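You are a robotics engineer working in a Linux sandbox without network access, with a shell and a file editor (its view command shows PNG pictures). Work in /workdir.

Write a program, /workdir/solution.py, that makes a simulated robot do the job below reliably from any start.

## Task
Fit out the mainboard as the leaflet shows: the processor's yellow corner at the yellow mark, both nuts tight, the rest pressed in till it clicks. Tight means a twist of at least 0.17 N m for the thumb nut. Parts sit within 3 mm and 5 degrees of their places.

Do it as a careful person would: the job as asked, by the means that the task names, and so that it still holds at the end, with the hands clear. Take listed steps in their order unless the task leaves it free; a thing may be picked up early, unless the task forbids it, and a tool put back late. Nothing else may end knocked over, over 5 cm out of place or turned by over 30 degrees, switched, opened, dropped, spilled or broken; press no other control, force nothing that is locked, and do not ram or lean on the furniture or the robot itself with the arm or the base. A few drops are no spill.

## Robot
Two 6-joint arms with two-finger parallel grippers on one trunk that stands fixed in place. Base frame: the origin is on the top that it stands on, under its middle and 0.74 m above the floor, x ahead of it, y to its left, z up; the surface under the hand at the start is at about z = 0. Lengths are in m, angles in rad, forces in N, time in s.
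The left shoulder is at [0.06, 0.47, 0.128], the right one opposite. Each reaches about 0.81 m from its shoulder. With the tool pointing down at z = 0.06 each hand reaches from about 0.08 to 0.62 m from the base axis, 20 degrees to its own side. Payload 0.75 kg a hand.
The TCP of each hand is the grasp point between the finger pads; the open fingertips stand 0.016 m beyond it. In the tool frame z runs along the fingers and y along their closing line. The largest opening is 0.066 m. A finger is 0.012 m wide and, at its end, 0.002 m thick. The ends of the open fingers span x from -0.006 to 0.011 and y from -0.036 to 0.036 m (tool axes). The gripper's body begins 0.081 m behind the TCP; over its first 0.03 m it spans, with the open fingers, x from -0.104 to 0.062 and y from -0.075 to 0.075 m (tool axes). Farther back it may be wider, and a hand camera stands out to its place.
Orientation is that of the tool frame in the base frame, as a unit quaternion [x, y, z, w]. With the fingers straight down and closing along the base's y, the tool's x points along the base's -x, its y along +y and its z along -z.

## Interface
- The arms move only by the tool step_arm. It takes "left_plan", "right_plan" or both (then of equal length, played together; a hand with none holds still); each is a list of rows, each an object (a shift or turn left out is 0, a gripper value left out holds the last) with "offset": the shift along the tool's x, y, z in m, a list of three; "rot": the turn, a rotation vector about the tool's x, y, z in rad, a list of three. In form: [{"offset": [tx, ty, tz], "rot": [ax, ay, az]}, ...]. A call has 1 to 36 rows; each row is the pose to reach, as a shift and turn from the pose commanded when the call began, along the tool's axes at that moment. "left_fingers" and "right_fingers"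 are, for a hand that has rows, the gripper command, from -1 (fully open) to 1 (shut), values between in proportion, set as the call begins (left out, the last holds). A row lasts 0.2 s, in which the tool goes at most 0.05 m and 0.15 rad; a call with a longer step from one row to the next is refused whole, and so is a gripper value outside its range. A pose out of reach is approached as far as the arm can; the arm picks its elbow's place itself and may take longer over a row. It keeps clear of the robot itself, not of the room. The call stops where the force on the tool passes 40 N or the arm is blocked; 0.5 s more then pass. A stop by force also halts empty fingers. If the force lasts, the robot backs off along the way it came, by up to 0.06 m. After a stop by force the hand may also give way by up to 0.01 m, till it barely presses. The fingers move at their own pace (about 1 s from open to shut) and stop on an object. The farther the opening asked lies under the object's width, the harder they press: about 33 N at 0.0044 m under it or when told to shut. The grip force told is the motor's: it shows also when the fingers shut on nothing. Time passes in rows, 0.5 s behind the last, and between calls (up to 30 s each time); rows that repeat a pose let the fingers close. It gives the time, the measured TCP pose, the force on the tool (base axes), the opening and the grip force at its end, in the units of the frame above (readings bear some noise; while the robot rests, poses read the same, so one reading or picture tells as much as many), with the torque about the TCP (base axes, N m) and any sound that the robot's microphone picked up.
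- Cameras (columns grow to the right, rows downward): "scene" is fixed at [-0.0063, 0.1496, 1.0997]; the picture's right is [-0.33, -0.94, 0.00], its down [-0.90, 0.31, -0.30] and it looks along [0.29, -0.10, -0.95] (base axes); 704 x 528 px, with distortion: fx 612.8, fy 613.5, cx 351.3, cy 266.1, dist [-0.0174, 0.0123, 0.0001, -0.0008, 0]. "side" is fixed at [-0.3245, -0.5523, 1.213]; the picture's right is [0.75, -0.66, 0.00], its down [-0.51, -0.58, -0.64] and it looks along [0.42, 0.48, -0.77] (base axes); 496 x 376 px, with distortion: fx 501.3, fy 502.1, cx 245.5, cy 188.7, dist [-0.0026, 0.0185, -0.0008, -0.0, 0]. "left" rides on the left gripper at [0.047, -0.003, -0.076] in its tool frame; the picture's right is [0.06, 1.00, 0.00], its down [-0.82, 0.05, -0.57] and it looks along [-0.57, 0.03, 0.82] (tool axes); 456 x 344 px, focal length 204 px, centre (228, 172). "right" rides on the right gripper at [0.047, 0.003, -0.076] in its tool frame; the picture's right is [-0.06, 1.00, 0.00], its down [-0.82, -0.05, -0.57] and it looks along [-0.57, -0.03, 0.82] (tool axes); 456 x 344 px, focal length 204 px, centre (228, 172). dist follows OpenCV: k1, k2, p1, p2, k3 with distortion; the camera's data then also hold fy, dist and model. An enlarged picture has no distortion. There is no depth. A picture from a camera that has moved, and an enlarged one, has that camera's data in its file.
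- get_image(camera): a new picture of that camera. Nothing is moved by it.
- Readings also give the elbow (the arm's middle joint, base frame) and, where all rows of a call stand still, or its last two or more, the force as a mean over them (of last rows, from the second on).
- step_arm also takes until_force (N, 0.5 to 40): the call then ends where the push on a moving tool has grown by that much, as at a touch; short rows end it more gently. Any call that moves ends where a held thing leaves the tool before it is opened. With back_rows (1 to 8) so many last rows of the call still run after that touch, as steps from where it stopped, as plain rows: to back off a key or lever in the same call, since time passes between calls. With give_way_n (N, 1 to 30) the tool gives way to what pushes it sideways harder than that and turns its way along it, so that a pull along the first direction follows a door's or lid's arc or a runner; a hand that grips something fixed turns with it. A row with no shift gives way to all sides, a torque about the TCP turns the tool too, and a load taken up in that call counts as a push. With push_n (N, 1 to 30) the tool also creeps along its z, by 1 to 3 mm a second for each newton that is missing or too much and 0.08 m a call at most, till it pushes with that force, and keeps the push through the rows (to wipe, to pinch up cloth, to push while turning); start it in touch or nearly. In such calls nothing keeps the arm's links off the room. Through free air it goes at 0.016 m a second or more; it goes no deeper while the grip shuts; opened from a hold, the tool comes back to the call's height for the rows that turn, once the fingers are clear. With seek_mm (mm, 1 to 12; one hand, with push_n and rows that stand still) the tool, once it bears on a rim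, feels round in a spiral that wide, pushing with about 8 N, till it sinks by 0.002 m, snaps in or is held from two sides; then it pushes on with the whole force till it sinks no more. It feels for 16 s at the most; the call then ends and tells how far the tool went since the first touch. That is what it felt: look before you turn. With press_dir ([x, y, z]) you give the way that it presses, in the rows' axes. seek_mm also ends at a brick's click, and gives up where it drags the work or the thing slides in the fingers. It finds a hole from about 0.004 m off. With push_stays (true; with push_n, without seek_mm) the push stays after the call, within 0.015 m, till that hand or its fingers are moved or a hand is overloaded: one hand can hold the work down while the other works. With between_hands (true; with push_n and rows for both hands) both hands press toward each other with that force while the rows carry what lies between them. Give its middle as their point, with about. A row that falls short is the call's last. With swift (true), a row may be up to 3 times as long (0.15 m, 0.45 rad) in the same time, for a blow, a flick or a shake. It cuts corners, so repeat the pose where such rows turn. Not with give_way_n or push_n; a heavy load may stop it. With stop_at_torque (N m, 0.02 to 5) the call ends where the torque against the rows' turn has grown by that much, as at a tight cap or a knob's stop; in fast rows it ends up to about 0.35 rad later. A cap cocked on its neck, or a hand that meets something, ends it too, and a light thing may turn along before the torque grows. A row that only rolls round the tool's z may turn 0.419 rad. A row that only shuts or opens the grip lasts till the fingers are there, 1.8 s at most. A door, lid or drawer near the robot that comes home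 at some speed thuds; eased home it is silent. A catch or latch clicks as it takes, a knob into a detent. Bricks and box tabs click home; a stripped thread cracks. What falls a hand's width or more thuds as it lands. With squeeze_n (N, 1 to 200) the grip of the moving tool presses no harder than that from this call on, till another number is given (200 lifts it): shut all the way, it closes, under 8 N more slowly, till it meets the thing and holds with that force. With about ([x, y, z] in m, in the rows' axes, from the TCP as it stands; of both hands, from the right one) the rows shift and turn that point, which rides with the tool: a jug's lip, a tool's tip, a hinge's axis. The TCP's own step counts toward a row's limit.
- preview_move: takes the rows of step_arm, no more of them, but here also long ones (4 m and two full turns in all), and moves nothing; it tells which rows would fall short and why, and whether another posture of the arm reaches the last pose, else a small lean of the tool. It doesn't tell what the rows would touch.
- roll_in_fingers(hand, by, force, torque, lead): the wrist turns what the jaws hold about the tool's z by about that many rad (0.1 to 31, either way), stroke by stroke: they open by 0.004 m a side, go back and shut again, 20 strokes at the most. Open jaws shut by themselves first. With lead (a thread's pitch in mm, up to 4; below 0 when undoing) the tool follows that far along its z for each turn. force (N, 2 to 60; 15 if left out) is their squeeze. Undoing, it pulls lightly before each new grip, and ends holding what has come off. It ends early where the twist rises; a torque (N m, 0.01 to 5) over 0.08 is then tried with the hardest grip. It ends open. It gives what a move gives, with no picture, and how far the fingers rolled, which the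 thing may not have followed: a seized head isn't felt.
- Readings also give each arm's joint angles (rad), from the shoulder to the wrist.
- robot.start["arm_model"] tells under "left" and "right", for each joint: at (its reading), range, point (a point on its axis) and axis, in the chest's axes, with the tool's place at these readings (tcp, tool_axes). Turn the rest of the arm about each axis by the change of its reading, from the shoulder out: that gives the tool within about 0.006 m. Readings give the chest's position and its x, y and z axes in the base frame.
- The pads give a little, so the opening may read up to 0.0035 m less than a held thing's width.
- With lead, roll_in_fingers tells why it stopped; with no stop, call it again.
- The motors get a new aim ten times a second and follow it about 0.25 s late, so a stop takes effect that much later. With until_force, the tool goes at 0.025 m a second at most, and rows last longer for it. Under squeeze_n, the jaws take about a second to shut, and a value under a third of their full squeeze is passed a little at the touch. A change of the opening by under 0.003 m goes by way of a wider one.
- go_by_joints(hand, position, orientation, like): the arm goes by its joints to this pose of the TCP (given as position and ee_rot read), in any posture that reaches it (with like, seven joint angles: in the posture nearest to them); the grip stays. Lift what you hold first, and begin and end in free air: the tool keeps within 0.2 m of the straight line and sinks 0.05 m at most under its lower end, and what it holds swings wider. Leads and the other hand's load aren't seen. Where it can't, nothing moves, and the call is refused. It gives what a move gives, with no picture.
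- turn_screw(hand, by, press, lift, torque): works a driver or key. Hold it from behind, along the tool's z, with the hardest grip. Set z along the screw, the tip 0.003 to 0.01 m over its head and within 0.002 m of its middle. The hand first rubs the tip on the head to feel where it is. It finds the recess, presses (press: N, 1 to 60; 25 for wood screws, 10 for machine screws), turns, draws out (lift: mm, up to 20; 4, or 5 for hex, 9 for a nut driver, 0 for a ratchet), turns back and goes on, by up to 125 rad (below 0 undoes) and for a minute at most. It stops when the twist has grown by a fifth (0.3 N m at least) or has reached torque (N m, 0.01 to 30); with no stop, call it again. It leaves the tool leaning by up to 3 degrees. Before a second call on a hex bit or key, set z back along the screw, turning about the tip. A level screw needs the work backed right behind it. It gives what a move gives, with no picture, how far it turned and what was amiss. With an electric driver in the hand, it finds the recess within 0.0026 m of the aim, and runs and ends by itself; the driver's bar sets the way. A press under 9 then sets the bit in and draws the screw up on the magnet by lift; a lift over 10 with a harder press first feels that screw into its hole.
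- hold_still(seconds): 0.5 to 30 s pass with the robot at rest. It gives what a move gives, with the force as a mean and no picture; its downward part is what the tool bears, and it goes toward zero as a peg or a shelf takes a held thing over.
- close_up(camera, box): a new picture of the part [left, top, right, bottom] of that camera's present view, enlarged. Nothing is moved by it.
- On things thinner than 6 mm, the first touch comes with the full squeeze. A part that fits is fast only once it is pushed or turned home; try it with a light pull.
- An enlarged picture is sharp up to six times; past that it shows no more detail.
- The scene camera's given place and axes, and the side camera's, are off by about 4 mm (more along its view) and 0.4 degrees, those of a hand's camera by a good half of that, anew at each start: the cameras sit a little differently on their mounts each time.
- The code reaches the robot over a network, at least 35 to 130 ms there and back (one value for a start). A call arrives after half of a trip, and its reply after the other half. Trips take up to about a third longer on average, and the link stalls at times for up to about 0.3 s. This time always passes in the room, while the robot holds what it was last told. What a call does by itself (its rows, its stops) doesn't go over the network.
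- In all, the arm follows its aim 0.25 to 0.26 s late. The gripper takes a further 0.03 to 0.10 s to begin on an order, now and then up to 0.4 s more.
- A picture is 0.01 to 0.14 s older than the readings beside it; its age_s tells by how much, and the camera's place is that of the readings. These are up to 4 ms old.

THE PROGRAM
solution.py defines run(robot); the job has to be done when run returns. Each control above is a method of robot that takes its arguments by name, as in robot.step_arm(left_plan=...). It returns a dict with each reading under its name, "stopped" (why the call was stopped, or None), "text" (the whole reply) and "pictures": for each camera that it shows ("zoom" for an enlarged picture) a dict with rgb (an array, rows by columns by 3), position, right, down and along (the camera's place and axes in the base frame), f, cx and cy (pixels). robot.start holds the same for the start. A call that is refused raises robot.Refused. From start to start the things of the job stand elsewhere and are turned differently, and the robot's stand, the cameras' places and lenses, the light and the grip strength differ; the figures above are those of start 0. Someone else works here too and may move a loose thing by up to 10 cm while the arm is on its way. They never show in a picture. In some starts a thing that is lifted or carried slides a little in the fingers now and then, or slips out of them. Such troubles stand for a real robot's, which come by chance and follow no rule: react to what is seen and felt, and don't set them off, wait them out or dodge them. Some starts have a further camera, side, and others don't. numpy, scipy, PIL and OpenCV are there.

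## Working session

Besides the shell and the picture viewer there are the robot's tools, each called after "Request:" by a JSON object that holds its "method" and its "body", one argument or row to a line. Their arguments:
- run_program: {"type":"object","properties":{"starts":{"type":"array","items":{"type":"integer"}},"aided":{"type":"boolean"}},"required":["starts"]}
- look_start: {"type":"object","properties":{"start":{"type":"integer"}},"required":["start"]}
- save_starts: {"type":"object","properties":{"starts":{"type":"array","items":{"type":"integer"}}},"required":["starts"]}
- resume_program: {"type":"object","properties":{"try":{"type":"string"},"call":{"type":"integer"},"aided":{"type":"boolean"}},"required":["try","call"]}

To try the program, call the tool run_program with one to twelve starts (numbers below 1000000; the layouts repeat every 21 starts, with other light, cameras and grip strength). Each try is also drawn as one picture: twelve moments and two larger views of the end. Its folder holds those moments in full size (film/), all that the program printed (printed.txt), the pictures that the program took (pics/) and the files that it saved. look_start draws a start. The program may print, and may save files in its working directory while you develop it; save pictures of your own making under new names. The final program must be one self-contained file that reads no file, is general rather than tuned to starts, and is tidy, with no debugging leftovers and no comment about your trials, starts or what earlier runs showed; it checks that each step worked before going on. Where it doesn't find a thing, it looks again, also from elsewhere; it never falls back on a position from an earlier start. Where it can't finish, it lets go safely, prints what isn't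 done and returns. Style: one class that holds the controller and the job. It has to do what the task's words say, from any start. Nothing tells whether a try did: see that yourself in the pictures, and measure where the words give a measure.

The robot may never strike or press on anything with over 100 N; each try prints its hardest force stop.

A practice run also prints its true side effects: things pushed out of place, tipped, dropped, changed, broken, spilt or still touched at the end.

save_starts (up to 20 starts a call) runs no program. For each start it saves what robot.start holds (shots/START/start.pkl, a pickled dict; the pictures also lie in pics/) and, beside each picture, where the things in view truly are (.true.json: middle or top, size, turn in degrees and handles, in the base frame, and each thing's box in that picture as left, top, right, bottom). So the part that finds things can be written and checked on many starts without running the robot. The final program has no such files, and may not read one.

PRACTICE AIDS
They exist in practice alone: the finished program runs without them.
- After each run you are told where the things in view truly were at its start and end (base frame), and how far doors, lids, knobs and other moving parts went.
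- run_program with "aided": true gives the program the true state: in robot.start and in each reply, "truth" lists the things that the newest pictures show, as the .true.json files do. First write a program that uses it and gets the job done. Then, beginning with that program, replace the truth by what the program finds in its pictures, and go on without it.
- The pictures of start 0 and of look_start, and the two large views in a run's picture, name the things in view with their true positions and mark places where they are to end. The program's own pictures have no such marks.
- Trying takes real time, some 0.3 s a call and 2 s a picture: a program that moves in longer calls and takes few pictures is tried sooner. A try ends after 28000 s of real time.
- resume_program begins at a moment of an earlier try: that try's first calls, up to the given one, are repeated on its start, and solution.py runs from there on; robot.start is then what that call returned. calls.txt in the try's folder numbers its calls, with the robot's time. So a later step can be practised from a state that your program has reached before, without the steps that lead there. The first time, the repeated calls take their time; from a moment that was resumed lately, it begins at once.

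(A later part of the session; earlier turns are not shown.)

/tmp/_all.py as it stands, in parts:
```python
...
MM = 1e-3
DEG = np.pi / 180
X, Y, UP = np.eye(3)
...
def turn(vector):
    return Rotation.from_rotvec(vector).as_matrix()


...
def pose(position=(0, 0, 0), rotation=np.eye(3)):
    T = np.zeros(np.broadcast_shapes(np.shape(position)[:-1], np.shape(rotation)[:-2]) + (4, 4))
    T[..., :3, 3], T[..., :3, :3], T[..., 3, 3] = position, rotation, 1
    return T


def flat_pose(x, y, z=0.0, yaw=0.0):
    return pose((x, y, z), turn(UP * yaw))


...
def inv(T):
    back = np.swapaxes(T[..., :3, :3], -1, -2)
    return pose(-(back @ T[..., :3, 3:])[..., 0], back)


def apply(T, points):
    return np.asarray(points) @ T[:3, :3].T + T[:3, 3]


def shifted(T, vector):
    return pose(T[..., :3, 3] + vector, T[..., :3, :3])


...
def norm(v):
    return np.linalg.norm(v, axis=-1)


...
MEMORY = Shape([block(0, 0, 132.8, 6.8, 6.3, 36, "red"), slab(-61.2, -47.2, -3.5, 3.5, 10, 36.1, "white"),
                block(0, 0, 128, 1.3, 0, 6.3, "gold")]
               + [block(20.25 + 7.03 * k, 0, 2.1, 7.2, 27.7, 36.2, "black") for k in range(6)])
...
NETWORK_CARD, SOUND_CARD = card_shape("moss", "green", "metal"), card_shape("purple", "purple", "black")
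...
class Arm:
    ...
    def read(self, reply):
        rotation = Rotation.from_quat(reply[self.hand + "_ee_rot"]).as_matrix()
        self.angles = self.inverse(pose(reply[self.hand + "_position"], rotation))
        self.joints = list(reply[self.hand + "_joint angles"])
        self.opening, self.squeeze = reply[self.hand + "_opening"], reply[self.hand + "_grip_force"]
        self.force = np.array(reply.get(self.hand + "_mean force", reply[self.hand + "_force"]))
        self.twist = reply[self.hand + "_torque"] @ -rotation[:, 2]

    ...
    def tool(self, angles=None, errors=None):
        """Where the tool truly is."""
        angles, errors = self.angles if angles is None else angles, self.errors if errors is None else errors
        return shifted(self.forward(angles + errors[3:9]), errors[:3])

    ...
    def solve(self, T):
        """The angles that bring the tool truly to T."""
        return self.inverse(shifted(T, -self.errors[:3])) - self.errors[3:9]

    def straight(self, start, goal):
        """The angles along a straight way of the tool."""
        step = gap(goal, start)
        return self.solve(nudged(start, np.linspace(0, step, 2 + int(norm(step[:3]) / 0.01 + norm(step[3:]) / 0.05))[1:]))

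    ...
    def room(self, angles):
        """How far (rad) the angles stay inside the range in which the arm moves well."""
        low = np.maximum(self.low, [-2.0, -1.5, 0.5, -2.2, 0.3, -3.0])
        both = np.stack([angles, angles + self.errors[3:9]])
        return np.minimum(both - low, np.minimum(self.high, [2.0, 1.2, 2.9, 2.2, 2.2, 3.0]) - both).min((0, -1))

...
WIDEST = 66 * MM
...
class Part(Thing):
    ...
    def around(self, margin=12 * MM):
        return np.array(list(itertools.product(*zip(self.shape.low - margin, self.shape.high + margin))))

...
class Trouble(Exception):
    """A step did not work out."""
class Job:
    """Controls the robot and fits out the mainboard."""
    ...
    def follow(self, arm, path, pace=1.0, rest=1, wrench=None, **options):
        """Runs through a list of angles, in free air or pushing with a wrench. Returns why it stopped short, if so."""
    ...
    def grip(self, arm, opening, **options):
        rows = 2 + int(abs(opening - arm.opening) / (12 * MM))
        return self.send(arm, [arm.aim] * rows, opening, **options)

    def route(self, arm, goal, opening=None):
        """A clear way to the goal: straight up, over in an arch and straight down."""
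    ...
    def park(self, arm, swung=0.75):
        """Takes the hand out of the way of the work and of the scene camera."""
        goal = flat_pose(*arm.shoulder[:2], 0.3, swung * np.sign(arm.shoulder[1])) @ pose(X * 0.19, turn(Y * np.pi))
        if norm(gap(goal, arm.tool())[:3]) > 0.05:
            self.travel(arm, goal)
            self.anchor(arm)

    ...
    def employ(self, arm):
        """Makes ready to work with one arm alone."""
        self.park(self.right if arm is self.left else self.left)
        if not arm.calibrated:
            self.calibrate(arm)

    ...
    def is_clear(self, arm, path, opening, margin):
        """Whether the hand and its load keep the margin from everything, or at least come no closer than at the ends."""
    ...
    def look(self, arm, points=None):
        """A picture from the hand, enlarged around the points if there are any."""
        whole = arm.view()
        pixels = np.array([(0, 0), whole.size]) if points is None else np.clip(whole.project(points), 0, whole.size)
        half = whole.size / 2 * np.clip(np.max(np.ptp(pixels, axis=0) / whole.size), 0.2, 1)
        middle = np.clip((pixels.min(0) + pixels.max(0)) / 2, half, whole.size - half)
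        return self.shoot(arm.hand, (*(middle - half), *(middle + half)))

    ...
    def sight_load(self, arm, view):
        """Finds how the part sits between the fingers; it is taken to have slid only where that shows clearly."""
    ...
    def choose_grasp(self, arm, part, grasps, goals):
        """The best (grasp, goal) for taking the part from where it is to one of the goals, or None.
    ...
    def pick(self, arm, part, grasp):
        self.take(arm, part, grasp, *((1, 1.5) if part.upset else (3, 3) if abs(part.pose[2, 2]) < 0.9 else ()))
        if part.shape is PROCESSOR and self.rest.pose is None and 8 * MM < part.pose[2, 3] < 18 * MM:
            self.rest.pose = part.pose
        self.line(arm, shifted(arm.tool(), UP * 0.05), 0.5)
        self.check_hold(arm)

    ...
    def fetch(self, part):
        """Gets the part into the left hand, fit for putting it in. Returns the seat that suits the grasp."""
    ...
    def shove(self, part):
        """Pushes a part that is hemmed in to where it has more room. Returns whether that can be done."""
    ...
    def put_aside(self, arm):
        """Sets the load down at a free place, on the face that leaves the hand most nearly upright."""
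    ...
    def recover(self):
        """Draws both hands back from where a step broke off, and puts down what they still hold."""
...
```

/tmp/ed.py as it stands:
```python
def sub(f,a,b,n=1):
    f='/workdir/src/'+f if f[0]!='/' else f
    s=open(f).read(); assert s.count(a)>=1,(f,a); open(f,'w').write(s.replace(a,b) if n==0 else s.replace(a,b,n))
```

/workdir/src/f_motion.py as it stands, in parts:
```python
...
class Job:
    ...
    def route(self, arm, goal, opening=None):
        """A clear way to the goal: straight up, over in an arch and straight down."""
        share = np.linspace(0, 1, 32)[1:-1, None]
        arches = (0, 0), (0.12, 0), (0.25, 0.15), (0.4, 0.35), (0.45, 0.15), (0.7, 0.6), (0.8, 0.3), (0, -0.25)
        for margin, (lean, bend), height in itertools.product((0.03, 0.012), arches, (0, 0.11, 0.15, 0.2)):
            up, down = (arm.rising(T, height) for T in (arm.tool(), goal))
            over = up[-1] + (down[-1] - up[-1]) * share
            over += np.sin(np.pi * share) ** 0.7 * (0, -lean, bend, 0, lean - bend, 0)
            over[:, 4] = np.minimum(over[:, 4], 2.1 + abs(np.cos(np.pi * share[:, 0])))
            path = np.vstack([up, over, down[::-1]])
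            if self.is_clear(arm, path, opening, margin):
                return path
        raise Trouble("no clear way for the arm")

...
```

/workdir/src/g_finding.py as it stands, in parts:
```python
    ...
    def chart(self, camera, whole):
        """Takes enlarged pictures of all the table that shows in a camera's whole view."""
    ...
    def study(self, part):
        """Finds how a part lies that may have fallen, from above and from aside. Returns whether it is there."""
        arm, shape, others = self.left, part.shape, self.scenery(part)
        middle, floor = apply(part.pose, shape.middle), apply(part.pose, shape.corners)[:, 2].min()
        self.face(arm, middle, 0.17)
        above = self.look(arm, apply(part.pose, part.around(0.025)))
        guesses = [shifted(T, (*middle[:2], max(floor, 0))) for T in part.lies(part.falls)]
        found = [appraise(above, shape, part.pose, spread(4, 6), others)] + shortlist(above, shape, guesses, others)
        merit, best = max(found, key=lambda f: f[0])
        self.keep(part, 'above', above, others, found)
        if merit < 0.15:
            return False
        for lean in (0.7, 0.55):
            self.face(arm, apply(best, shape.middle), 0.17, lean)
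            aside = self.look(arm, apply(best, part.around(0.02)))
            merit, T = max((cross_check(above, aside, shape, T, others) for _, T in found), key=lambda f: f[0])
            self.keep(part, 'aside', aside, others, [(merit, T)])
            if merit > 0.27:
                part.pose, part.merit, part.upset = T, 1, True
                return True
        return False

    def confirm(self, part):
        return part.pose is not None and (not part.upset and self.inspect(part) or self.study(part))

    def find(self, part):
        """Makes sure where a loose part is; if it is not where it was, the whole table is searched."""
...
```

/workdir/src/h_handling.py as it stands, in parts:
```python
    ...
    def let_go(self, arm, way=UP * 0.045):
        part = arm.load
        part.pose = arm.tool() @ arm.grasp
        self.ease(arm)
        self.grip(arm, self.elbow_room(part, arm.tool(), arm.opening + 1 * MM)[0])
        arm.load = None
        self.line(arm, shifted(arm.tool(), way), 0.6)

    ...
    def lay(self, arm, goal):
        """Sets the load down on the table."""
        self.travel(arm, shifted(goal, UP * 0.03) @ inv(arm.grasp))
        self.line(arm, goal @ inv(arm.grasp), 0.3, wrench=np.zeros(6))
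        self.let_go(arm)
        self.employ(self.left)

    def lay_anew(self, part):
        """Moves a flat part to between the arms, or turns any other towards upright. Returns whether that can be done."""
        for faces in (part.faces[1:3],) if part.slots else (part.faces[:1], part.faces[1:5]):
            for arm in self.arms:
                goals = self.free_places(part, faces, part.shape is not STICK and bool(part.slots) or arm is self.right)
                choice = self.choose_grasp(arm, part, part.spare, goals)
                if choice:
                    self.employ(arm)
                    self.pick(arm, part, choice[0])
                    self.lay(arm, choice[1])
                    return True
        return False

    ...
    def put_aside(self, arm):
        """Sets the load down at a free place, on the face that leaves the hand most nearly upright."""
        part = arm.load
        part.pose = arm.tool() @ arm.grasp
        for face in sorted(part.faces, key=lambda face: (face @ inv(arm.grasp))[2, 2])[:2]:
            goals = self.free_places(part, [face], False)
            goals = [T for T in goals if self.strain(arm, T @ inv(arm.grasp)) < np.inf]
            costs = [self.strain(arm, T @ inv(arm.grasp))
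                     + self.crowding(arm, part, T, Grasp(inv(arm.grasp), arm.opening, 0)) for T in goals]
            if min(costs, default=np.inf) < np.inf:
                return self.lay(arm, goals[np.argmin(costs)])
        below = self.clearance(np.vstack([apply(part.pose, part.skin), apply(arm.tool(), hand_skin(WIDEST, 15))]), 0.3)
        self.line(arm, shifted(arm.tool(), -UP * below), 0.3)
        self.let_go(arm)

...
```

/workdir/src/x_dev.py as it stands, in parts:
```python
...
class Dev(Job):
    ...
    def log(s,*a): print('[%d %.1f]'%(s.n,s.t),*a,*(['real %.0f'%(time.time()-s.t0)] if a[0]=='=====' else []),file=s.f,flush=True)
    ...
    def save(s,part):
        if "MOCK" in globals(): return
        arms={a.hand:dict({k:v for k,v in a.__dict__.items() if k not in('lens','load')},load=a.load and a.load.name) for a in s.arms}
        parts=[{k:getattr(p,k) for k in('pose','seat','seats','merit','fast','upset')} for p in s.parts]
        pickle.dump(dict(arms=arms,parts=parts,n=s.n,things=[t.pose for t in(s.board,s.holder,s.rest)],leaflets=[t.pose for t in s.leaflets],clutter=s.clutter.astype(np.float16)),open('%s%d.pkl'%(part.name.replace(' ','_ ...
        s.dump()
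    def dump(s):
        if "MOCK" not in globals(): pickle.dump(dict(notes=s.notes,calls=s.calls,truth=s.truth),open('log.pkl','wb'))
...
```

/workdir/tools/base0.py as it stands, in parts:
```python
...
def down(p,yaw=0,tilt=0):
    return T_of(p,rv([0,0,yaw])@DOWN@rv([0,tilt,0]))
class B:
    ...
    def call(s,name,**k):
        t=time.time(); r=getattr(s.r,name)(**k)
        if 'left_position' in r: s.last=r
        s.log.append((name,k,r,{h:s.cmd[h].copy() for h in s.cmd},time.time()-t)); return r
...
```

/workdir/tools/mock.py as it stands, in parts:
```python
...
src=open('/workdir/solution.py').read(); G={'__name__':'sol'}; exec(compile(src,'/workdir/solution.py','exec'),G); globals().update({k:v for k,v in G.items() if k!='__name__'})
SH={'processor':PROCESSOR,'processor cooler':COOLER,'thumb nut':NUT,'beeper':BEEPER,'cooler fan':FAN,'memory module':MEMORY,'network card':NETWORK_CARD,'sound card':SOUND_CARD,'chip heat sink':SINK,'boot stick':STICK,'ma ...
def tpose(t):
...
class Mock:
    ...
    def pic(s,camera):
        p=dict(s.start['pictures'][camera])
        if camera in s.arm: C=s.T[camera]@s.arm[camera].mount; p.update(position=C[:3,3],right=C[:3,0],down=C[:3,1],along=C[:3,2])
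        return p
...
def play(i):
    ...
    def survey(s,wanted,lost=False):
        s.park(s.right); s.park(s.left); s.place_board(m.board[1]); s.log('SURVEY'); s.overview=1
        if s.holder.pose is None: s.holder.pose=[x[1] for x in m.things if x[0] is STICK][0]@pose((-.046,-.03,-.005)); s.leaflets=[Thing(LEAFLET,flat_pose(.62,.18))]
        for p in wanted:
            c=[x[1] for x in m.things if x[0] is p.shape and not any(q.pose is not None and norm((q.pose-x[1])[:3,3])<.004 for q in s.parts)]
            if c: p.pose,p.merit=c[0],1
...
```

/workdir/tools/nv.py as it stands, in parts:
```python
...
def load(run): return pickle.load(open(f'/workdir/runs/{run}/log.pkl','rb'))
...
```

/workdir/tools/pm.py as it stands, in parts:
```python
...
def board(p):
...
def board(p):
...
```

View /tmp/a.png

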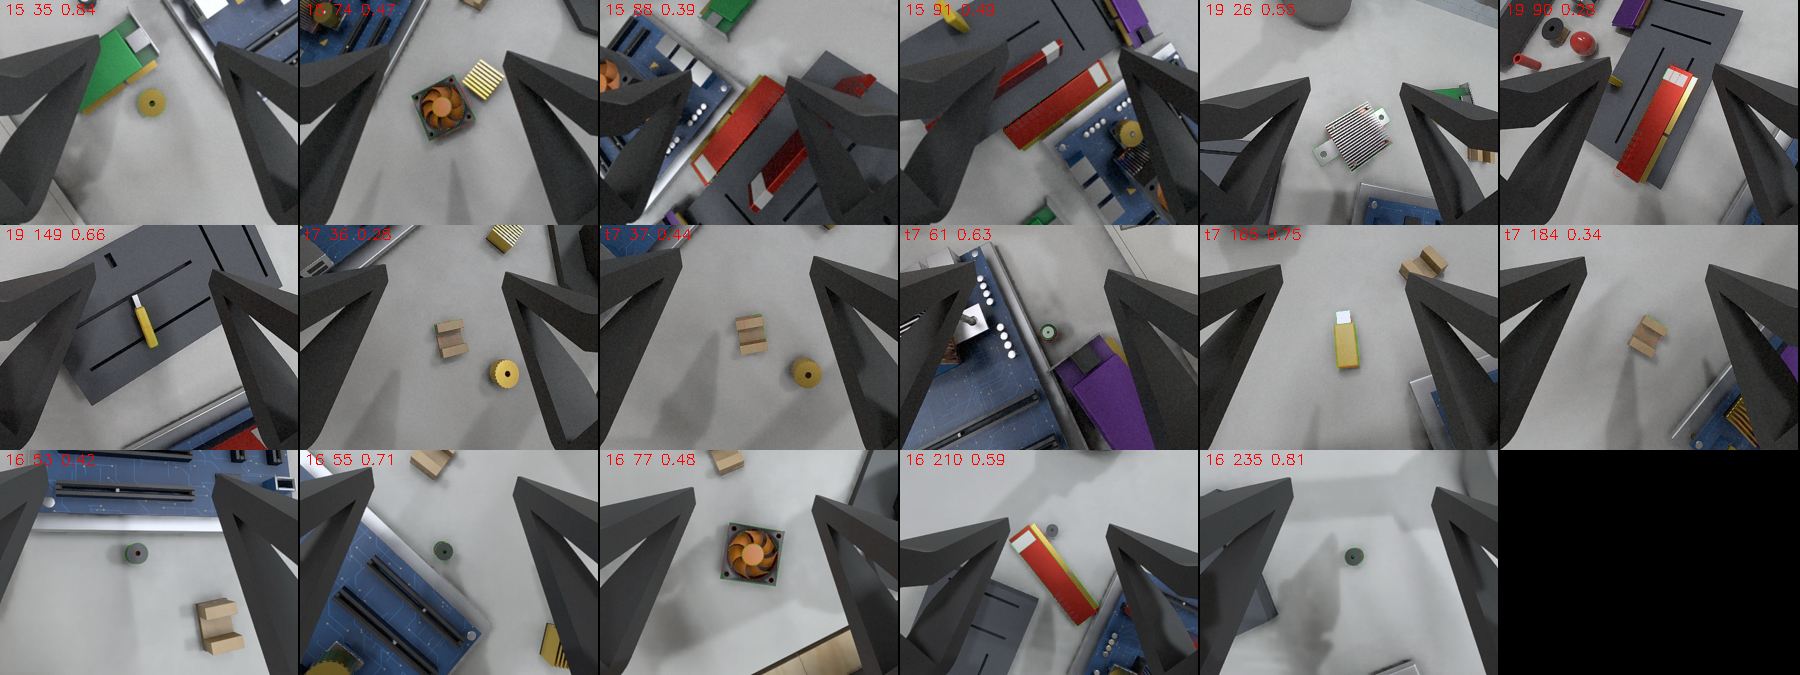

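```bash
cd /workdir; python3 - <<'E'
exec(open('/tmp/ed.py').read())
sub('g_finding.py','part.around(0.025)','part.around(0.02)')
sub('g_finding.py','aside = self.look(arm, apply(best, part.around(0.02)))','aside = self.look(arm, apply(best, part.around()))')
E
cat > /tmp/xloop.py <<'E'
TN={'nut':'thumb nut','fan':'cooler fan','module':'memory module','cooler':'processor cooler','stick':'boot stick','beeper':'beeper','sink':'chip heat sink','processor':'processor'}
def truths(s,part,since):
    name=TN.get(part.name.split()[-1],part.name); rig=s.truth['mainboard test rig'][-1][1]
    W=s.board.pose@inv(flat_pose(*rig['centre'][:2],0,rig['yaw']*DEG))
    L=[(n,t) for n,t in s.truth.get(name,[]) if n>=since]
    out=[]
    for n,t in L[::-1]:
        c=apply(W,np.array(t['centre']))
        if all(norm(c-o[0])>.012 for o in out) and not any(q is not part and q.shape is part.shape and q.pose is not None and norm(apply(q.pose,q.shape.middle)-c)<.012 for q in s.parts): out.append((c,t))
    return out[0] if out else (None,None)
def report(s,tag,part,since):
    if 'MOCK' in globals(): return None
    c,t=truths(s,part,since)
    if c is None: s.log(tag,part.name,'no truth'); return None
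    if part.pose is None: s.log(tag,part.name,'NOT FOUND; true',c*1e3,t['tilt']); return c
    s.log(tag,part.name,'err',(apply(part.pose,part.shape.middle)-c)*1e3,'tilt %.0f true %d'%(np.arccos(np.clip(part.pose[2,2],-1,1))/DEG,t['tilt']),'at',c*1e3,'merit %.2f'%part.merit); return c
def _chart(s,camera,whole):
    c=Job.chart(s,camera,whole)
    if 'MOCK' not in globals(): s.kept=getattr(s,'kept',[])+[(s.n,camera,[(cv2.imencode('.jpg',np.clip(v.rgb,0,255).astype(np.uint8),[1,97,cv2.IMWRITE_JPEG_SAMPLING_FACTOR,0x111111])[1],v.f,v.centre,v.pose.copy()) for v in c.views],s.left.angles,s.right.angles)]; pickle.dump(s.kept,open('charts.pkl','wb'))
    return c
Dev.chart=_chart
def experiment(s):
    rng=np.random.RandomState(int(abs(sum(s.robot.start['left_position'])*1e4+s.robot.start['pictures']['scene']['f']*100))%100000)
    s.survey(s.parts); shoved=0
    order=list(rng.permutation([2,4,6,10,11]))+list(rng.permutation([3,5,0,7]))+list(rng.permutation([1,8,9]))
    for k in order:
        part=s.parts[k]
        if s.t>1150: break
        try:
            s.setbacks=0; s.log('=====',part.name); arm=s.left
            s.employ(arm); s.find(part)
            goals=[s.board.pose@seat for seat in part.seats]
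            choice=s.choose_grasp(arm,part,part.grasps,goals) or s.choose_grasp(arm,part,part.spare,[part.pose])
            if not choice: s.log('skip'); continue
            s.pick(arm,part,choice[0]); u=rng.rand()
            if u>0.2:
                goal=shifted(choice[1],UP*(part.rim+0.03))@inv(arm.grasp)
                path=s.route(arm,goal); s.follow(arm,path[:max(2,int(len(path)*rng.uniform(0.1,1)))])
                if rng.rand()<0.7:
                    for _ in range(12):
                        T=shifted(arm.tool(),UP*0.02)@pose(rotation=turn(UP*rng.uniform(-.5,.5))@turn([X,Y][rng.randint(2)]*rng.choice([-1,1])*rng.uniform(0.6,1.0)))
                        P=arm.straight(arm.tool(),T)
                        if arm.room(P).min()>0.05 and abs(np.diff(P,axis=0)).max()<0.25 and s.is_clear(arm,np.vstack([arm.angles,P]),None,0.012): s.follow(arm,P); break
            s.log('DROPPED',part.name,apply(arm.tool()@arm.grasp,part.shape.middle)*1e3,'%.2f'%(arm.tool()@arm.grasp)[2,2])
            s.grip(arm,min(arm.opening+12*MM,WIDEST)); s.grip(arm,0)
            raise Trouble('dropped')
        except Trouble as t:
            s.log('TROUBLE',t); s.recover()
        try:
            s.setbacks=1; n0=s.n
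            if part.pose is None: s.survey([part],True)
            c=report(s,'SURVEYED',part,n0)
            if c is not None and (part.pose is None or norm((apply(part.pose,part.shape.middle)-c)[:2])>0.025):
                s.log('SURVEY MISS'); part.pose=shifted(part.faces[0],np.r_[c[:2],max(c[2]-part.shape.middle[2],0)])
            ok=s.confirm(part); report(s,'STUDIED %s'%ok,part,n0); s.save(part)
            if not ok or part.pose is None: part.merit=0.1; continue
            goals=[s.board.pose@seat for seat in part.seats]
            direct=s.choose_grasp(s.left,part,part.grasps,goals)
            if not direct and part.shape not in(NETWORK_CARD,SOUND_CARD) and (part.shape is not MEMORY or not s.choose_grasp(s.right,part,part.spare,[part.pose])):
                s.log('FETCH'); s.fetch(part); s.sight_load(s.left,s.look(s.left,apply(s.left.tool()@s.left.grasp,part.around())))
                part.pose=s.left.tool()@s.left.grasp; report(s,'HELD',part,s.n); s.put_aside(s.left)
            elif shoved<2 and s.shove(part):
                shoved+=1; n0=s.n; s.find(part); report(s,'SHOVED',part,n0)
        except Trouble as t:
            s.log('TROUBLE',t); s.recover()
    s.park(s.left)
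E
python3 tools/build.py src/x_dev.py /tmp/xloop.py; sed -n 25,40p tools/mock.py; bash /tmp/sum.sh 1 3; grep -E "=====|DROP|above|aside|FETCH|SHOVE|skip" /tmp/mock1/log.txt | cut -c1-110 | head -20
```

```text
2074 lines
    def fingers(s,h,o):
        T=s.T[h]
        if s.held[h]:
            if o>s.open[h]: s.held[h]=None; s.open[h]=o
            return
        for x in s.things:
            if x[0] in(BOARD,HOLDER): continue
            L=inv(x[1])@T; w=0
            for dz in np.arange(.015,.006,-.001):
              for sg in(1,-1):
                far,_=x[0].cast(apply(L,[.002+(dz*1e3%3-1)*.001,sg*s.open[h]/2,dz]),np.array([L[:3,:3]@[0,-sg,0]]))
                if far[0]<s.open[h]: w=max(w,2*(s.open[h]/2-far[0]))
            if w>o: s.open[h]=w; s.held[h]=(x,inv(T)@x[1]); return
        s.open[h]=o
    def step_arm(s,**k):
        text=''; stopped=None
CRASH;mock 1 sim 520 s, cpu 40 s;

     11  TROUBLE dropped
      1  recover no clear way for the arm
      1  TROUBLE no clear way for the arm
      1  recover no clear way for the arm
      1  TROUBLE no clear way for the arm
      1  recover no clear way for the arm
mock 3 sim 615 s, cpu 33 s;

     12  TROUBLE dropped
[4 6.6] ===== first nut real 0
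[32 54.6] DROPPED first nut [447.83 165.06  90.79] 1.00
[42 71.2] fit 9 above first nut score 0.80 count 0
[42 71.2]    above 0.80 0.80 0.80 0.80 0.80 0.80 0.80 0.80 0.80 mid [430.02 460.     7.95] tilt 0
[44 75.6] fit 10 aside first nut score 0.80 count 0
[44 75.6]    aside 0.80 mid [430.02 460.     7.95] tilt 0
[44 75.6] ===== boot stick real 4
[56 105.2] DROPPED boot stick [368.87 -87.64 103.44] 1.00
[66 122.2] fit 14 above boot stick score 0.80 count 0
[66 122.2]    above 0.80 0.80 0.80 0.80 0.80 0.80 0.80 0.80 0.80 mid [269.82 479.94  23.45] tilt 0
[68 125.8] fit 15 aside boot stick score 0.80 count 0
[68 125.8]    aside 0.80 mid [269.82 479.94  23.45] tilt 0
[68 125.8] ===== beeper real 6
[78 142.4] DROPPED beeper [342.11 302.37  97.27] 1.00
[88 158.8] fit 19 above beeper score 0.80 count 0
[88 158.8]    above 0.80 0.80 0.80 0.80 0.80 0.80 0.80 0.80 0.80 mid [110.   200.     6.57] tilt 0
[90 162.6] fit 20 aside beeper score 0.80 count 0
[90 162.6]    aside 0.80 mid [110.   200.     6.57] tilt 0
[90 162.6] ===== heat sink real 10
[101 184.0] DROPPED heat sink [200.27 205.79 125.51] 0.77
```

```bash
cd /workdir; grep -A14 Traceback /tmp/mock1/log.txt | tail -8 | cut -c1-160; grep -cE "SHOVE" /tmp/mock[13]/log.txt;  grep -E "SHOVE" /tmp/mock[13]/log.txt | head -5
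```

```text
  File "/workdir/solution.py", line 1057, in park
    self.travel(arm, goal)
    ~~~~~~~~~~~^^^^^^^^^^^
  File "/workdir/solution.py", line 1050, in travel
    if self.follow(arm, self.route(arm, goal, opening), opening=opening):
                        ~~~~~~~~~~^^^^^^^^^^^^^^^^^^^^
  File "/workdir/solution.py", line 1047, in route
    raise Trouble("no clear way for the arm")
/tmp/mock1/log.txt:2
/tmp/mock3/log.txt:2
/tmp/mock1/log.txt:[164 295.4] SHOVE left second memory module 48 [-21.65  12.5    0.  ] 0.02891541133683049
/tmp/mock1/log.txt:[242 440.2] SHOVE left fan 48 [-21.65  12.5    0.  ] 0.02438824697403883
/tmp/mock3/log.txt:[69 126.2] SHOVE left first memory module 49 [  3.88 -14.49   0.  ] 0.016377524152851704
/tmp/mock3/log.txt:[194 359.4] SHOVE left second memory module 47 [-25.   0.   0.] 0.004
```

```bash
cd /workdir; python3 - <<'E'
exec(open('/tmp/ed.py').read())
sub('f_motion.py','''        """A clear way to the goal: straight up, over in an arch and straight down."""
''','''        """A clear way to the goal: straight up, over in an arch and straight down. At worst, the way up is taken on trust."""
''')
sub('f_motion.py','''        for margin, (lean, bend), height in itertools.product((0.03, 0.012), arches, (0, 0.11, 0.15, 0.2)):
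''','''        demands = (0.03, False), (0.012, False), (0.012, True)
        for (margin, trusting), (lean, bend), height in itertools.product(demands, arches, (0, 0.11, 0.15, 0.2)):
''')
sub('f_motion.py','if self.is_clear(arm, path, opening, margin):','if self.is_clear(arm, path[(len(up) - 1) * trusting:], opening, margin):')
E
python3 tools/build.py src/x_dev.py; bash /tmp/sum.sh 5 11;  python3 tools/build.py src/x_dev.py /tmp/xloop.py; bash /tmp/sum.sh 1
```

```text
2008 lines
The mainboard is fitted out.;mock 5 sim 628 s, cpu 18 s;

The mainboard is fitted out.;mock 11 sim 710 s, cpu 22 s;

      1  TROUBLE it does not go in
2075 lines
CRASH;mock 1 sim 520 s, cpu 42 s;

     11  TROUBLE dropped
      1  recover no clear way for the arm
      1  TROUBLE no clear way for the arm
      1  recover no clear way for the arm
      1  TROUBLE no clear way for the arm
      1  recover no clear way for the arm
```

```bash
cd /workdir; grep -B8 -m1 "recover no clear" /tmp/mock1/log.txt | cut -c1-170; cat > /tmp/t2.py <<'E'
import sys,os; sys.argv=['x']; sys.path.insert(0,'/workdir/tools')
exec(open('/workdir/tools/mock.py').read().split("if __name__")[0])
old=G['Job'].route
def route(s,arm,goal,opening=None):
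    try: return old(s,arm,goal,opening)
    except G['Trouble']:
        print('FAIL',arm.hand,'angles',arm.angles,'room',arm.room(arm.angles),'tool',arm.tool()[:3,3],'goal',goal[:3,3],arm.solve(goal),arm.room(arm.solve(goal)),arm.load and arm.load.name); raise SystemExit
G['Job'].route=route
play(1)
E
OMP_NUM_THREADS=1 python3 /tmp/t2.py 2>&1 | tail -3
```

```text
[273 494.4]   merits [ 0.8   0.73  0.8   0.73  0.   -0.07  0.   -0.07] [0. 0. 0. 0. 0. 0.]
[273 494.4] TAKE left network card tip [ 0. -5. 25.] z [ 0. -1.  0.] cost 1.4 open 66 clear 6.2 low 1.0
[275 500.2] fit 61 network card score 0.80 count 99
[277 501.8] fit 62 network card score 0.80 count 99
[278 503.2] at grasp [ 0.  0. -0.  0. -0. -0.] [0 0 0]
[279 505.2] gripped 0.04999999999998618 30 width 0.05
[282 512.0] DROPPED network card [150.88  26.8   68.43] 0.00
[284 515.0] TROUBLE dropped
[285 516.8] recover no clear way for the arm
FAIL left angles [-1.71  0.66  1.27  0.85  1.75 -2.15] room 0.2858430793201068 tool [0.14 0.02 0.12] goal [0.17 0.02 0.05] [-1.34  0.47  1.51  0.    1.16  0.23] 0.6621224354760247 network card
```

```bash
cd /workdir; python3 - <<'E'
exec(open('/tmp/ed.py').read())
sub('h_handling.py','''        self.let_go(arm)
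        self.employ(self.left)
''','''        self.let_go(arm)
''')
sub('h_handling.py','''                    self.lay(arm, choice[1])
''','''                    self.lay(arm, choice[1])
                    self.employ(self.left)
''')
sub('h_handling.py','''            if min(costs, default=np.inf) < np.inf:
                return self.lay(arm, goals[np.argmin(costs)])
''','''            for best in np.argsort(costs)[:min(4, np.isfinite(costs).sum())]:
                with contextlib.suppress(Trouble):
                    return self.lay(arm, goals[best]) if arm.load else None
''')
E
python3 tools/build.py src/x_dev.py /tmp/xloop.py; bash /tmp/sum.sh 1
```

```text
2076 lines
CRASH;mock 1 sim 531 s, cpu 40 s;

     11  TROUBLE dropped
      3  TROUBLE no clear way for the arm
      1   File "/workdir/solution.py", line 2007, in run
      1   File "/workdir/solution.py", line 2076, in experiment
      1   File "/workdir/solution.py", line 1058, in park
      1   File "/workdir/solution.py", line 1051, in travel
```

Request:
{"method": "run_program", "body": {
  "starts": [1,3,5,11],
  "aided": true
}}

```text
start 1: the program ran to its end; ended at 1087 s after 508 calls; force stops 0; side effects: none; picture: runs/040_start1/film.png
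truly, at the start (base frame, m): mainboard test rig middle [0.33, 0.17, 0.026], turned -90.0 degrees; processor middle [0.263, 0.34, 0.017], turned -93.0 degrees; processor cooler middle [0.394, 0.34, 0.021], turned -103.0 degrees; thumb nut middle [0.474, 0.154, 0.008], turned 32.0 degrees; thumb nut middle [0.485, 0.304, 0.008], turned 173.0 degrees; cooler fan middle [0.203, 0.409, 0.008], turned -85.0 degrees; memory module middle [0.396, -0.02, 0.028], turned -105.0 degrees; memory module middle [0.385, -0.059, 0.028], turned -105.0 degrees; network card middle [0.142, 0.024, 0.006], turned -178.0 degrees; sound card middle [0.168, 0.132, 0.006], turned -122.0 degrees; chip heat sink middle [0.166, 0.285, 0.008], turned -179.0 degrees; boot stick middle [0.376, -0.094, 0.029], turned -105.0 degrees; beeper middle [0.313, 0.427, 0.007], turned -63.0 degrees; arcade stick case middle [0.33, -0.44, 0.026], turned -90.0 degrees; leaflet middle [0.629, -0.44, 0.133], turned -90.0 degrees; shaft sleeve middle [0.395, -0.25, 0.016], turned -90.0 degrees
truly, at the end (base frame, m): mainboard test rig middle [0.33, 0.17, 0.026], turned -90.0 degrees; processor middle [0.303, 0.291, 0.003], turned -92.0 degrees; processor cooler middle [0.467, 0.281, 0.021], turned 41.0 degrees; thumb nut middle [0.504, 0.177, 0.01], turned 164.0 degrees; thumb nut middle [0.493, 0.249, 0.008], turned 152.0 degrees; cooler fan middle [0.355, 0.21, 0.037], turned -158.0 degrees; memory module middle [0.394, -0.017, 0.028], turned -105.0 degrees; memory module middle [0.369, 0.053, 0.007], turned 87.0 degrees; network card middle [0.181, 0.019, 0.006], turned -172.0 degrees; sound card middle [0.18, 0.13, 0.006], turned -119.0 degrees; chip heat sink middle [0.206, 0.065, 0.014], turned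 157.0 degrees; boot stick middle [0.343, -0.075, 0.02], turned -112.0 degrees; beeper middle [0.41, 0.449, 0.007], turned 81.0 degrees; address label middle [0.203, 0.645, 0.075], turned -90.0 degrees; label feeder middle [0.246, 0.645, 0.038], turned -90.0 degrees; switch box middle [0.045, 0.63, 0.009], turned -90.0 degrees

start 3: the program ran to its end; ended at 1173 s after 499 calls; force stops 0; side effects: none; picture: runs/040_start3/film.png
truly, at the start (base frame, m): mainboard test rig middle [0.33, 0.17, 0.026], turned -90.0 degrees; processor middle [0.302, 0.313, 0.017], turned -83.0 degrees; processor cooler middle [0.422, 0.39, 0.021], turned -162.0 degrees; thumb nut middle [0.476, 0.238, 0.008], turned 64.0 degrees; thumb nut middle [0.349, 0.382, 0.008], turned -25.0 degrees; cooler fan middle [0.242, 0.461, 0.008], turned -138.0 degrees; memory module middle [0.41, -0.007, 0.028], turned -88.0 degrees; memory module middle [0.411, -0.047, 0.028], turned -88.0 degrees; network card middle [0.167, 0.196, 0.006], turned 171.0 degrees; sound card middle [0.152, 0.03, 0.006], turned 33.0 degrees; chip heat sink middle [0.134, 0.302, 0.008], turned 111.0 degrees; boot stick middle [0.413, -0.083, 0.029], turned -88.0 degrees; beeper middle [0.48, 0.167, 0.007], turned 155.0 degrees; card holder middle [0.381, -0.038, 0.008], turned -88.0 degrees; ball top middle [0.33, -0.175, 0.016], turned -90.0 degrees; small orange button middle [0.395, -0.185, 0.015], turned -90.0 degrees
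truly, at the end (base frame, m): mainboard test rig middle [0.33, 0.17, 0.026], turned -90.0 degrees; processor middle [0.301, 0.273, 0.013], turned 89.0 degrees; processor cooler middle [0.422, 0.39, 0.021], turned -162.0 degrees; thumb nut middle [0.352, 0.475, 0.011], turned -91.0 degrees; thumb nut middle [0.362, 0.368, 0.01], turned -42.0 degrees; cooler fan middle [0.299, 0.408, 0.008], turned 114.0 degrees; memory module middle [0.224, 0.35, 0.004], turned 11.0 degrees; memory module middle [0.403, 0.052, 0.004], turned 90.0 degrees; network card middle [0.167, 0.196, 0.006], turned 171.0 degrees; sound card middle [0.15, 0.033, 0.006], turned 33.0 degrees; chip heat sink middle [0.14, 0.292, 0.008], turned 122.0 degrees; boot stick middle [0.329, -0.009, 0.02], turned 25.0 degrees; beeper middle [0.131, 0.117, 0.007], turned 30.0 degrees; address label middle [0.203, 0.645, 0.075], turned -90.0 degrees; label feeder middle [0.246, 0.645, 0.038], turned -90.0 degrees; switch box middle [0.045, 0.63, 0.009], turned -90.0 degrees

start 5: the program ran to its end; ended at 1045 s after 478 calls; force stops 0; side effects: none; picture: runs/040_start5/film.png
truly, at the start (base frame, m): mainboard test rig middle [0.372, 0.17, 0.026], turned -77.0 degrees; processor middle [0.18, 0.249, 0.017], turned -107.0 degrees; processor cooler middle [0.363, 0.35, 0.021], turned -99.0 degrees; thumb nut middle [0.449, 0.381, 0.008], turned 161.0 degrees; thumb nut middle [0.421, 0.456, 0.008], turned -41.0 degrees; cooler fan middle [0.291, 0.485, 0.008], turned -71.0 degrees; memory module middle [0.377, -0.023, 0.028], turned -80.0 degrees; memory module middle [0.384, -0.062, 0.028], turned -80.0 degrees; network card middle [0.188, -0.09, 0.006], turned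 28.0 degrees; sound card middle [0.149, -0.028, 0.006], turned 20.0 degrees; chip heat sink middle [0.548, 0.476, 0.008], turned -88.0 degrees; boot stick middle [0.39, -0.098, 0.029], turned -80.0 degrees; beeper middle [0.512, 0.382, 0.007], turned 86.0 degrees; card holder middle [0.353, -0.058, 0.008], turned -80.0 degrees; ball top middle [0.33, -0.175, 0.016], turned -90.0 degrees; small orange button middle [0.395, -0.185, 0.015], turned -90.0 degrees
truly, at the end (base frame, m): mainboard test rig middle [0.372, 0.17, 0.026], turned -77.0 degrees; processor middle [0.232, 0.255, 0.003], turned 46.0 degrees; processor cooler middle [0.39, 0.201, 0.052], turned -78.0 degrees; thumb nut middle [0.446, 0.38, 0.008], turned 149.0 degrees; thumb nut middle [0.397, 0.233, 0.03], turned -55.0 degrees; cooler fan middle [0.292, 0.49, 0.008], turned -75.0 degrees; memory module middle [0.109, 0.136, 0.004], turned 0.0 degrees; memory module middle [0.382, -0.059, 0.028], turned -80.0 degrees; network card middle [0.183, -0.085, 0.006], turned 29.0 degrees; sound card middle [0.107, -0.025, 0.006], turned 50.0 degrees; chip heat sink middle [0.506, 0.499, 0.008], turned 149.0 degrees; boot stick middle [0.272, 0.037, 0.004], turned -119.0 degrees; beeper middle [0.511, 0.381, 0.007], turned 80.0 degrees; address label middle [0.203, 0.645, 0.075], turned -90.0 degrees; label feeder middle [0.246, 0.645, 0.038], turned -90.0 degrees; switch box middle [0.045, 0.63, 0.009], turned -90.0 degrees

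start 11: the program ran to its end; ended at 1187 s after 550 calls; force stops 0; side effects: none; picture: runs/040_start11/film.png
truly, at the start (base frame, m): mainboard test rig middle [0.349, 0.174, 0.026], turned 98.0 degrees; processor middle [0.168, 0.261, 0.017], turned -126.0 degrees; processor cooler middle [0.369, 0.349, 0.021], turned -73.0 degrees; thumb nut middle [0.489, 0.429, 0.008], turned -157.0 degrees; thumb nut middle [0.366, 0.435, 0.008], turned 180.0 degrees; cooler fan middle [0.161, 0.354, 0.008], turned -100.0 degrees; memory module middle [0.393, 0.007, 0.028], turned -84.0 degrees; memory module middle [0.397, -0.033, 0.028], turned -84.0 degrees; network card middle [0.166, -0.024, 0.006], turned -10.0 degrees; sound card middle [0.243, -0.123, 0.006], turned -46.0 degrees; chip heat sink middle [0.492, 0.334, 0.008], turned -106.0 degrees; boot stick middle [0.401, -0.069, 0.029], turned -84.0 degrees; beeper middle [0.245, 0.405, 0.007], turned 142.0 degrees; arcade stick case middle [0.33, -0.44, 0.026], turned -90.0 degrees; leaflet middle [0.629, -0.44, 0.133], turned -90.0 degrees; shaft sleeve middle [0.395, -0.25, 0.016], turned -90.0 degrees
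truly, at the end (base frame, m): mainboard test rig middle [0.349, 0.174, 0.026], turned 98.0 degrees; processor middle [0.314, 0.108, 0.032], turned -82.0 degrees; processor cooler middle [0.328, 0.33, 0.026], turned -84.0 degrees; thumb nut middle [0.488, 0.429, 0.008], turned -167.0 degrees; thumb nut middle [0.363, 0.404, 0.01], turned -144.0 degrees; cooler fan middle [0.172, 0.343, 0.008], turned -115.0 degrees; memory module middle [0.392, 0.008, 0.028], turned -84.0 degrees; memory module middle [0.133, 0.125, 0.004], turned -179.0 degrees; network card middle [0.177, -0.011, 0.006], turned 3.0 degrees; sound card middle [0.285, -0.143, 0.014], turned -38.0 degrees; chip heat sink middle [0.467, 0.212, 0.008], turned -48.0 degrees; boot stick middle [0.454, 0.043, 0.025], turned -84.0 degrees; beeper middle [0.271, 0.359, 0.007], turned 125.0 degrees; address label middle [0.203, 0.645, 0.075], turned -90.0 degrees; label feeder middle [0.246, 0.645, 0.038], turned -90.0 degrees; switch box middle [0.045, 0.63, 0.009], turned -90.0 degrees
truly, parts that move: blue mailer right inner wall turns from 90 (shut) to 0 (open) degrees: -0 at the start, -0 to -0 on the way, -0 at the end
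```

```bash
cd /workdir; for r in 1 3 5 11; do echo "== $r"; grep -E "SURVEYED|STUDIED|MISS|FETCH|HELD|SHOVE|TROUBLE [^d]|skip|Trace|recover" runs/040_start$r/log.txt | sed -E 's/^\[([0-9]+) [0-9.]+\]/\1/; s/ +/ /g; s/\.[0-9]+( |\])/\1/g; s/memory module/RAM/; s/ at \[.*\]//; s/SURVEYED/SV/; s/STUDIED/ST/' | awk '/ SV /{printf "\n%s", $0; next} {sub(/(first |second )?(nut|RAM|beeper|fan|heat sink|boot stick|cooler|processor|network card|sound card) /,""); printf " | %s", $0}' | cut -c1-330; echo; done
```

```text
== 1

57 SV first nut err [ 0 -0 -0] tilt 0 true 0 merit 0.87 | 61 ST True err [ 0 0 -0] tilt 1 true 0 merit 1.00 | 61 SHOVE left 48 [ 17 -17 0. ] 0.00968950472917638 | 72 SHOVED err [ 0 -0 -0] tilt 2 true 0 merit 1.00
102 SV boot stick err [-0 0 -2] tilt 1 true 0 merit 0.63 | 106 ST True err [-1 -1 -2] tilt 1 true 0 merit 1.00 | 106 SHOVE right 42 [-111 -29 0. ] 0.007684519355318731 | 155 SHOVED err [ 0 -1 0 ] tilt 87 true 90 merit 1.00
181 SV beeper err [ 1 -0 -0] tilt 91 true 90 merit 0.62 | 185 ST True err [ 0 1 -0] tilt 90 true 90 merit 1.00 | 185 FETCH | 228 HELD err [ 0 1 -0] tilt 1 true 0 merit 1.00
262 SV heat sink err [141 117 23] tilt 93 true 90 merit 0.34 | 262 SURVEY MISS | 266 ST True err [-0 -0 0 ] tilt 89 true 90 merit 1.00
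292 SV first RAM err [ 2 -0 -7] tilt 99 true 101 merit 0.50 | 296 ST True err [-0 -0 -1] tilt 102 true 101 merit 1.00
321 SV second RAM err [-0 0 -0] tilt 0 true 0 merit 0.34 | 325 ST True err [ 0 -0 -0] tilt 0 true 0 merit 1.00
350 SV processor err [-1 -1 14] tilt 0 true 0 merit 0.37 | 354 ST True err [ 0 -0 0] tilt 1 true 0 merit 1.00
381 SV second nut err [ 0 -0 1] tilt 92 true 47 merit 0.50 | 385 ST True err [ 2 -0 -5] tilt 81 true 47 merit 1.00 | 385 FETCH | 387 TROUBLE it is not where it was seen
414 SV fan err [ 2 -0 -6] tilt 12 true 12 merit 0.46 | 418 ST True err [ 0 -0 0] tilt 13 true 12 merit 1.00
441 SV sound card err [1 0 0] tilt 90 true 90 merit 0.51 | 445 ST True err [-0 -0 1] tilt 90 true 90 merit 1.00 | 462 TROUBLE no clear way for the arm
494 SV cooler err [ 1 -1 -3] tilt 180 true 180 merit 0.36 | 498 ST True err [ 0 0 -1] tilt 179 true 180 merit 1.00 | 498 FETCH | 504 TROUBLE something is in the fingers' way

== 3

50 SV beeper err [ -15 -234 -3] tilt 92 true 90 merit 0.19 | 50 SURVEY MISS | 54 ST True err [ 0 -0 -0] tilt 89 true 90 merit 1.00 | 54 FETCH | 123 HELD err [-0 -0 -0] tilt 1 true 1 merit 1.00
151 SV first RAM err [ 0 -0 -0 ] tilt 89 true 90 merit 0.60 | 156 ST True err [-0 -0 -1] tilt 91 true 90 merit 1.00
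179 SV boot stick err [-0 0 0] tilt 90 true 90 merit 0.49 | 183 ST True err [-1 0 1] tilt 91 true 90 merit 1.00 | 183 FETCH | 191 TROUBLE something is in the fingers' way
212 SV first nut err [-0 -0 4 ] tilt 82 true 180 merit 0.66 | 216 ST True err [ 0 0 -0] tilt 179 true 180 merit 1.00 | 216 FETCH | 216 SHOVE left 27 [ 0. 85. 0.] 0.009685121091241712 | 291 TROUBLE there is no way to take it
311 SV heat sink err [0 0 0] tilt 0 true 0 merit 0.41 | 317 ST True err [ 1 0 -2] tilt 2 true 0 merit 1.00
338 SV second nut err [ 1 -1 3] tilt 81 true 47 merit 0.52 | 342 ST True err [-0 0 1] tilt 48 true 47 merit 1.00
364 SV second RAM err [11 0 59] tilt 92 true 90 merit 0.25 | 368 ST True err [-0 -0 -0 ] tilt 91 true 90 merit 1.00 | 368 FETCH | 412 HELD err [ 0 -0 0] tilt 46 true 46 merit 1.00
437 SV processor err [ 4 2 -9 ] tilt 174 true 140 merit 0.45 | 441 ST True err [ 0 -0 -0] tilt 140 true 140 merit 1.00 | 441 FETCH | 441 TROUBLE there is no way to take it
465 SV fan err [ 1 0 -0] tilt 0 true 0 merit 0.44 | 469 ST True err [ 0 0 -0] tilt 1 true 0 merit 1.00
493 SV sound card err [-0 0 2] tilt 90 true 90 merit 0.68 | 497 ST True err [-0 0 0 ] tilt 89 true 90 merit 1.00

== 5

57 SV first nut err [-0 0 -0] tilt 0 true 0 merit 0.77 | 61 ST True err [0 0 0] tilt 1 true 0 merit 1.00
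87 SV beeper err [-0 0 -0] tilt 0 true 0 merit 0.59 | 91 ST True err [ 1 0 -1] tilt 1 true 0 merit 1.00
118 SV heat sink err [-107 -301 28] tilt 96 true 180 merit 0.30 | 118 SURVEY MISS | 124 ST False err [0. 0. 0] tilt 0 true 180 merit 0.30 | 126 skip
151 SV boot stick err [0 0 0] tilt 89 true 90 merit 0.43 | 155 ST True err [ 1 0 -2] tilt 88 true 90 merit 1.00 | 155 SHOVE left 34 [-72 -19 0. ] 0.011972810444705308 | 166 SHOVED err [-0 -0 -0] tilt 91 true 90 merit 1.00
191 SV second nut err [ 0 -42 4] tilt 92 true 47 merit 0.31 | 191 SURVEY MISS | 195 ST True err [1 1 1] tilt 110 true 47 merit 1.00 | 195 FETCH | 197 TROUBLE it is not where it was seen
225 SV second RAM err [-1 2. -4] tilt 76 true 115 merit 0.36 | 230 ST True err [ 0 0 -0] tilt 114 true 115 merit 1.00 | 230 FETCH | 296 HELD err [-0 -1 -0 ] tilt 45 true 45 merit 1.00
326 SV fan err [-0 -0 -0] tilt 0 true 0 merit 0.46 | 330 ST True err [0 0 0] tilt 2 true 0 merit 1.00
356 SV processor err [ 0 -1 9] tilt 0 true 15 merit 0.27 | 360 ST True err [ 0 -0 0 ] tilt 15 true 15 merit 1.00 | 360 SHOVE left 45 [ 0. 55. 0.] 0.020988844279158637 | 385 SHOVED err [ 0 -0 0] tilt 1 true 0 merit 1.00
413 SV sound card err [344 276 45] tilt 95 true 90 merit 0.14 | 413 SURVEY MISS | 417 ST True err [-0 1 -0] tilt 90 true 90 merit 1.00
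443 SV cooler err [-1 10 -5] tilt 6 true 37 merit 0.15 | 447 ST True err [ 0 -0 -0] tilt 36 true 37 merit 1.00
472 SV network card err [1 0 2] tilt 83 true 90 merit 0.14 | 476 ST True err [-2 0 -1] tilt 90 true 90 merit 1.00

== 11

60 SV first nut err [ -32 -264 25] tilt 92 true 47 merit 0.28 | 60 SURVEY MISS | 64 ST True err [-0 0 3] tilt 176 true 47 merit 1.00 | 64 FETCH | 66 TROUBLE it is not where it was seen
95 SV heat sink err [-140 -65 24] tilt 4 true 180 merit 0.33 | 95 SURVEY MISS | 101 ST False err [0. 0. 0] tilt 0 true 180 merit 0.33
128 SV first RAM err [-0 1 0] tilt 0 true 0 merit 0.37 | 132 ST True err [-0 0 -1] tilt 0 true 0 merit 1.00
160 SV boot stick err [ 6 6 -16 ] tilt 89 true 90 merit 0.56 | 166 ST False err [ 6 6 -16 ] tilt 89 true 90 merit 0.56
191 SV beeper err [-0 1 -0] tilt 1 true 0 merit 0.56 | 195 ST True err [-1 0 -0 ] tilt 1 true 0 merit 1.00 | 195 SHOVE left 48 [-25. 0. 0.] 0.0055649557415341725 | 204 SHOVED err [ 0 1 -1] tilt 0 true 0 merit 1.00
235 SV second RAM err [ 6 9 -15] tilt 96 true 97 merit 0.34 | 239 ST True err [-0 0 -0] tilt 97 true 97 merit 1.00 | 239 FETCH | 304 HELD err [-0 -0 -0] tilt 45 true 45 merit 1.00
333 SV fan err [-1 0 -0] tilt 2 true 0 merit 0.46 | 337 ST True err [-1 -0 -0] tilt 1 true 0 merit 1.00
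362 SV second nut err [125 26 -2] tilt 0 true 47 merit 0.66 | 362 SURVEY MISS | 366 ST True err [-0 0 0] tilt 48 true 47 merit 1.00
405 SV processor err [-133 -161 -14] tilt 99 true 141 merit 0.13 | 405 SURVEY MISS | 409 ST True err [-0 0 -0] tilt 141 true 141 merit 1.00 | 409 FETCH | 409 TROUBLE there is no way to take it
469 SV cooler err [0 4 5] tilt 89 true 90 merit 0.22 | 473 ST True err [-0 1 -1] tilt 89 true 90 merit 1.00 | 473 SHOVE left 48 [-3 14 0. ] 0.024358290372153757 | 483 SHOVED err [-0 1 -0] tilt 90 true 90 merit 1.00
509 SV sound card err [-0 0 -0] tilt 78 true 78 merit 0.68 | 513 ST True err [-0 0 -1 ] tilt 78 true 78 merit 1.00
544 SV network card err [-0 0 1] tilt 89 true 90 merit 0.66 | 548 ST True err [ 0 0 -0] tilt 90 true 90 merit 1.00
```

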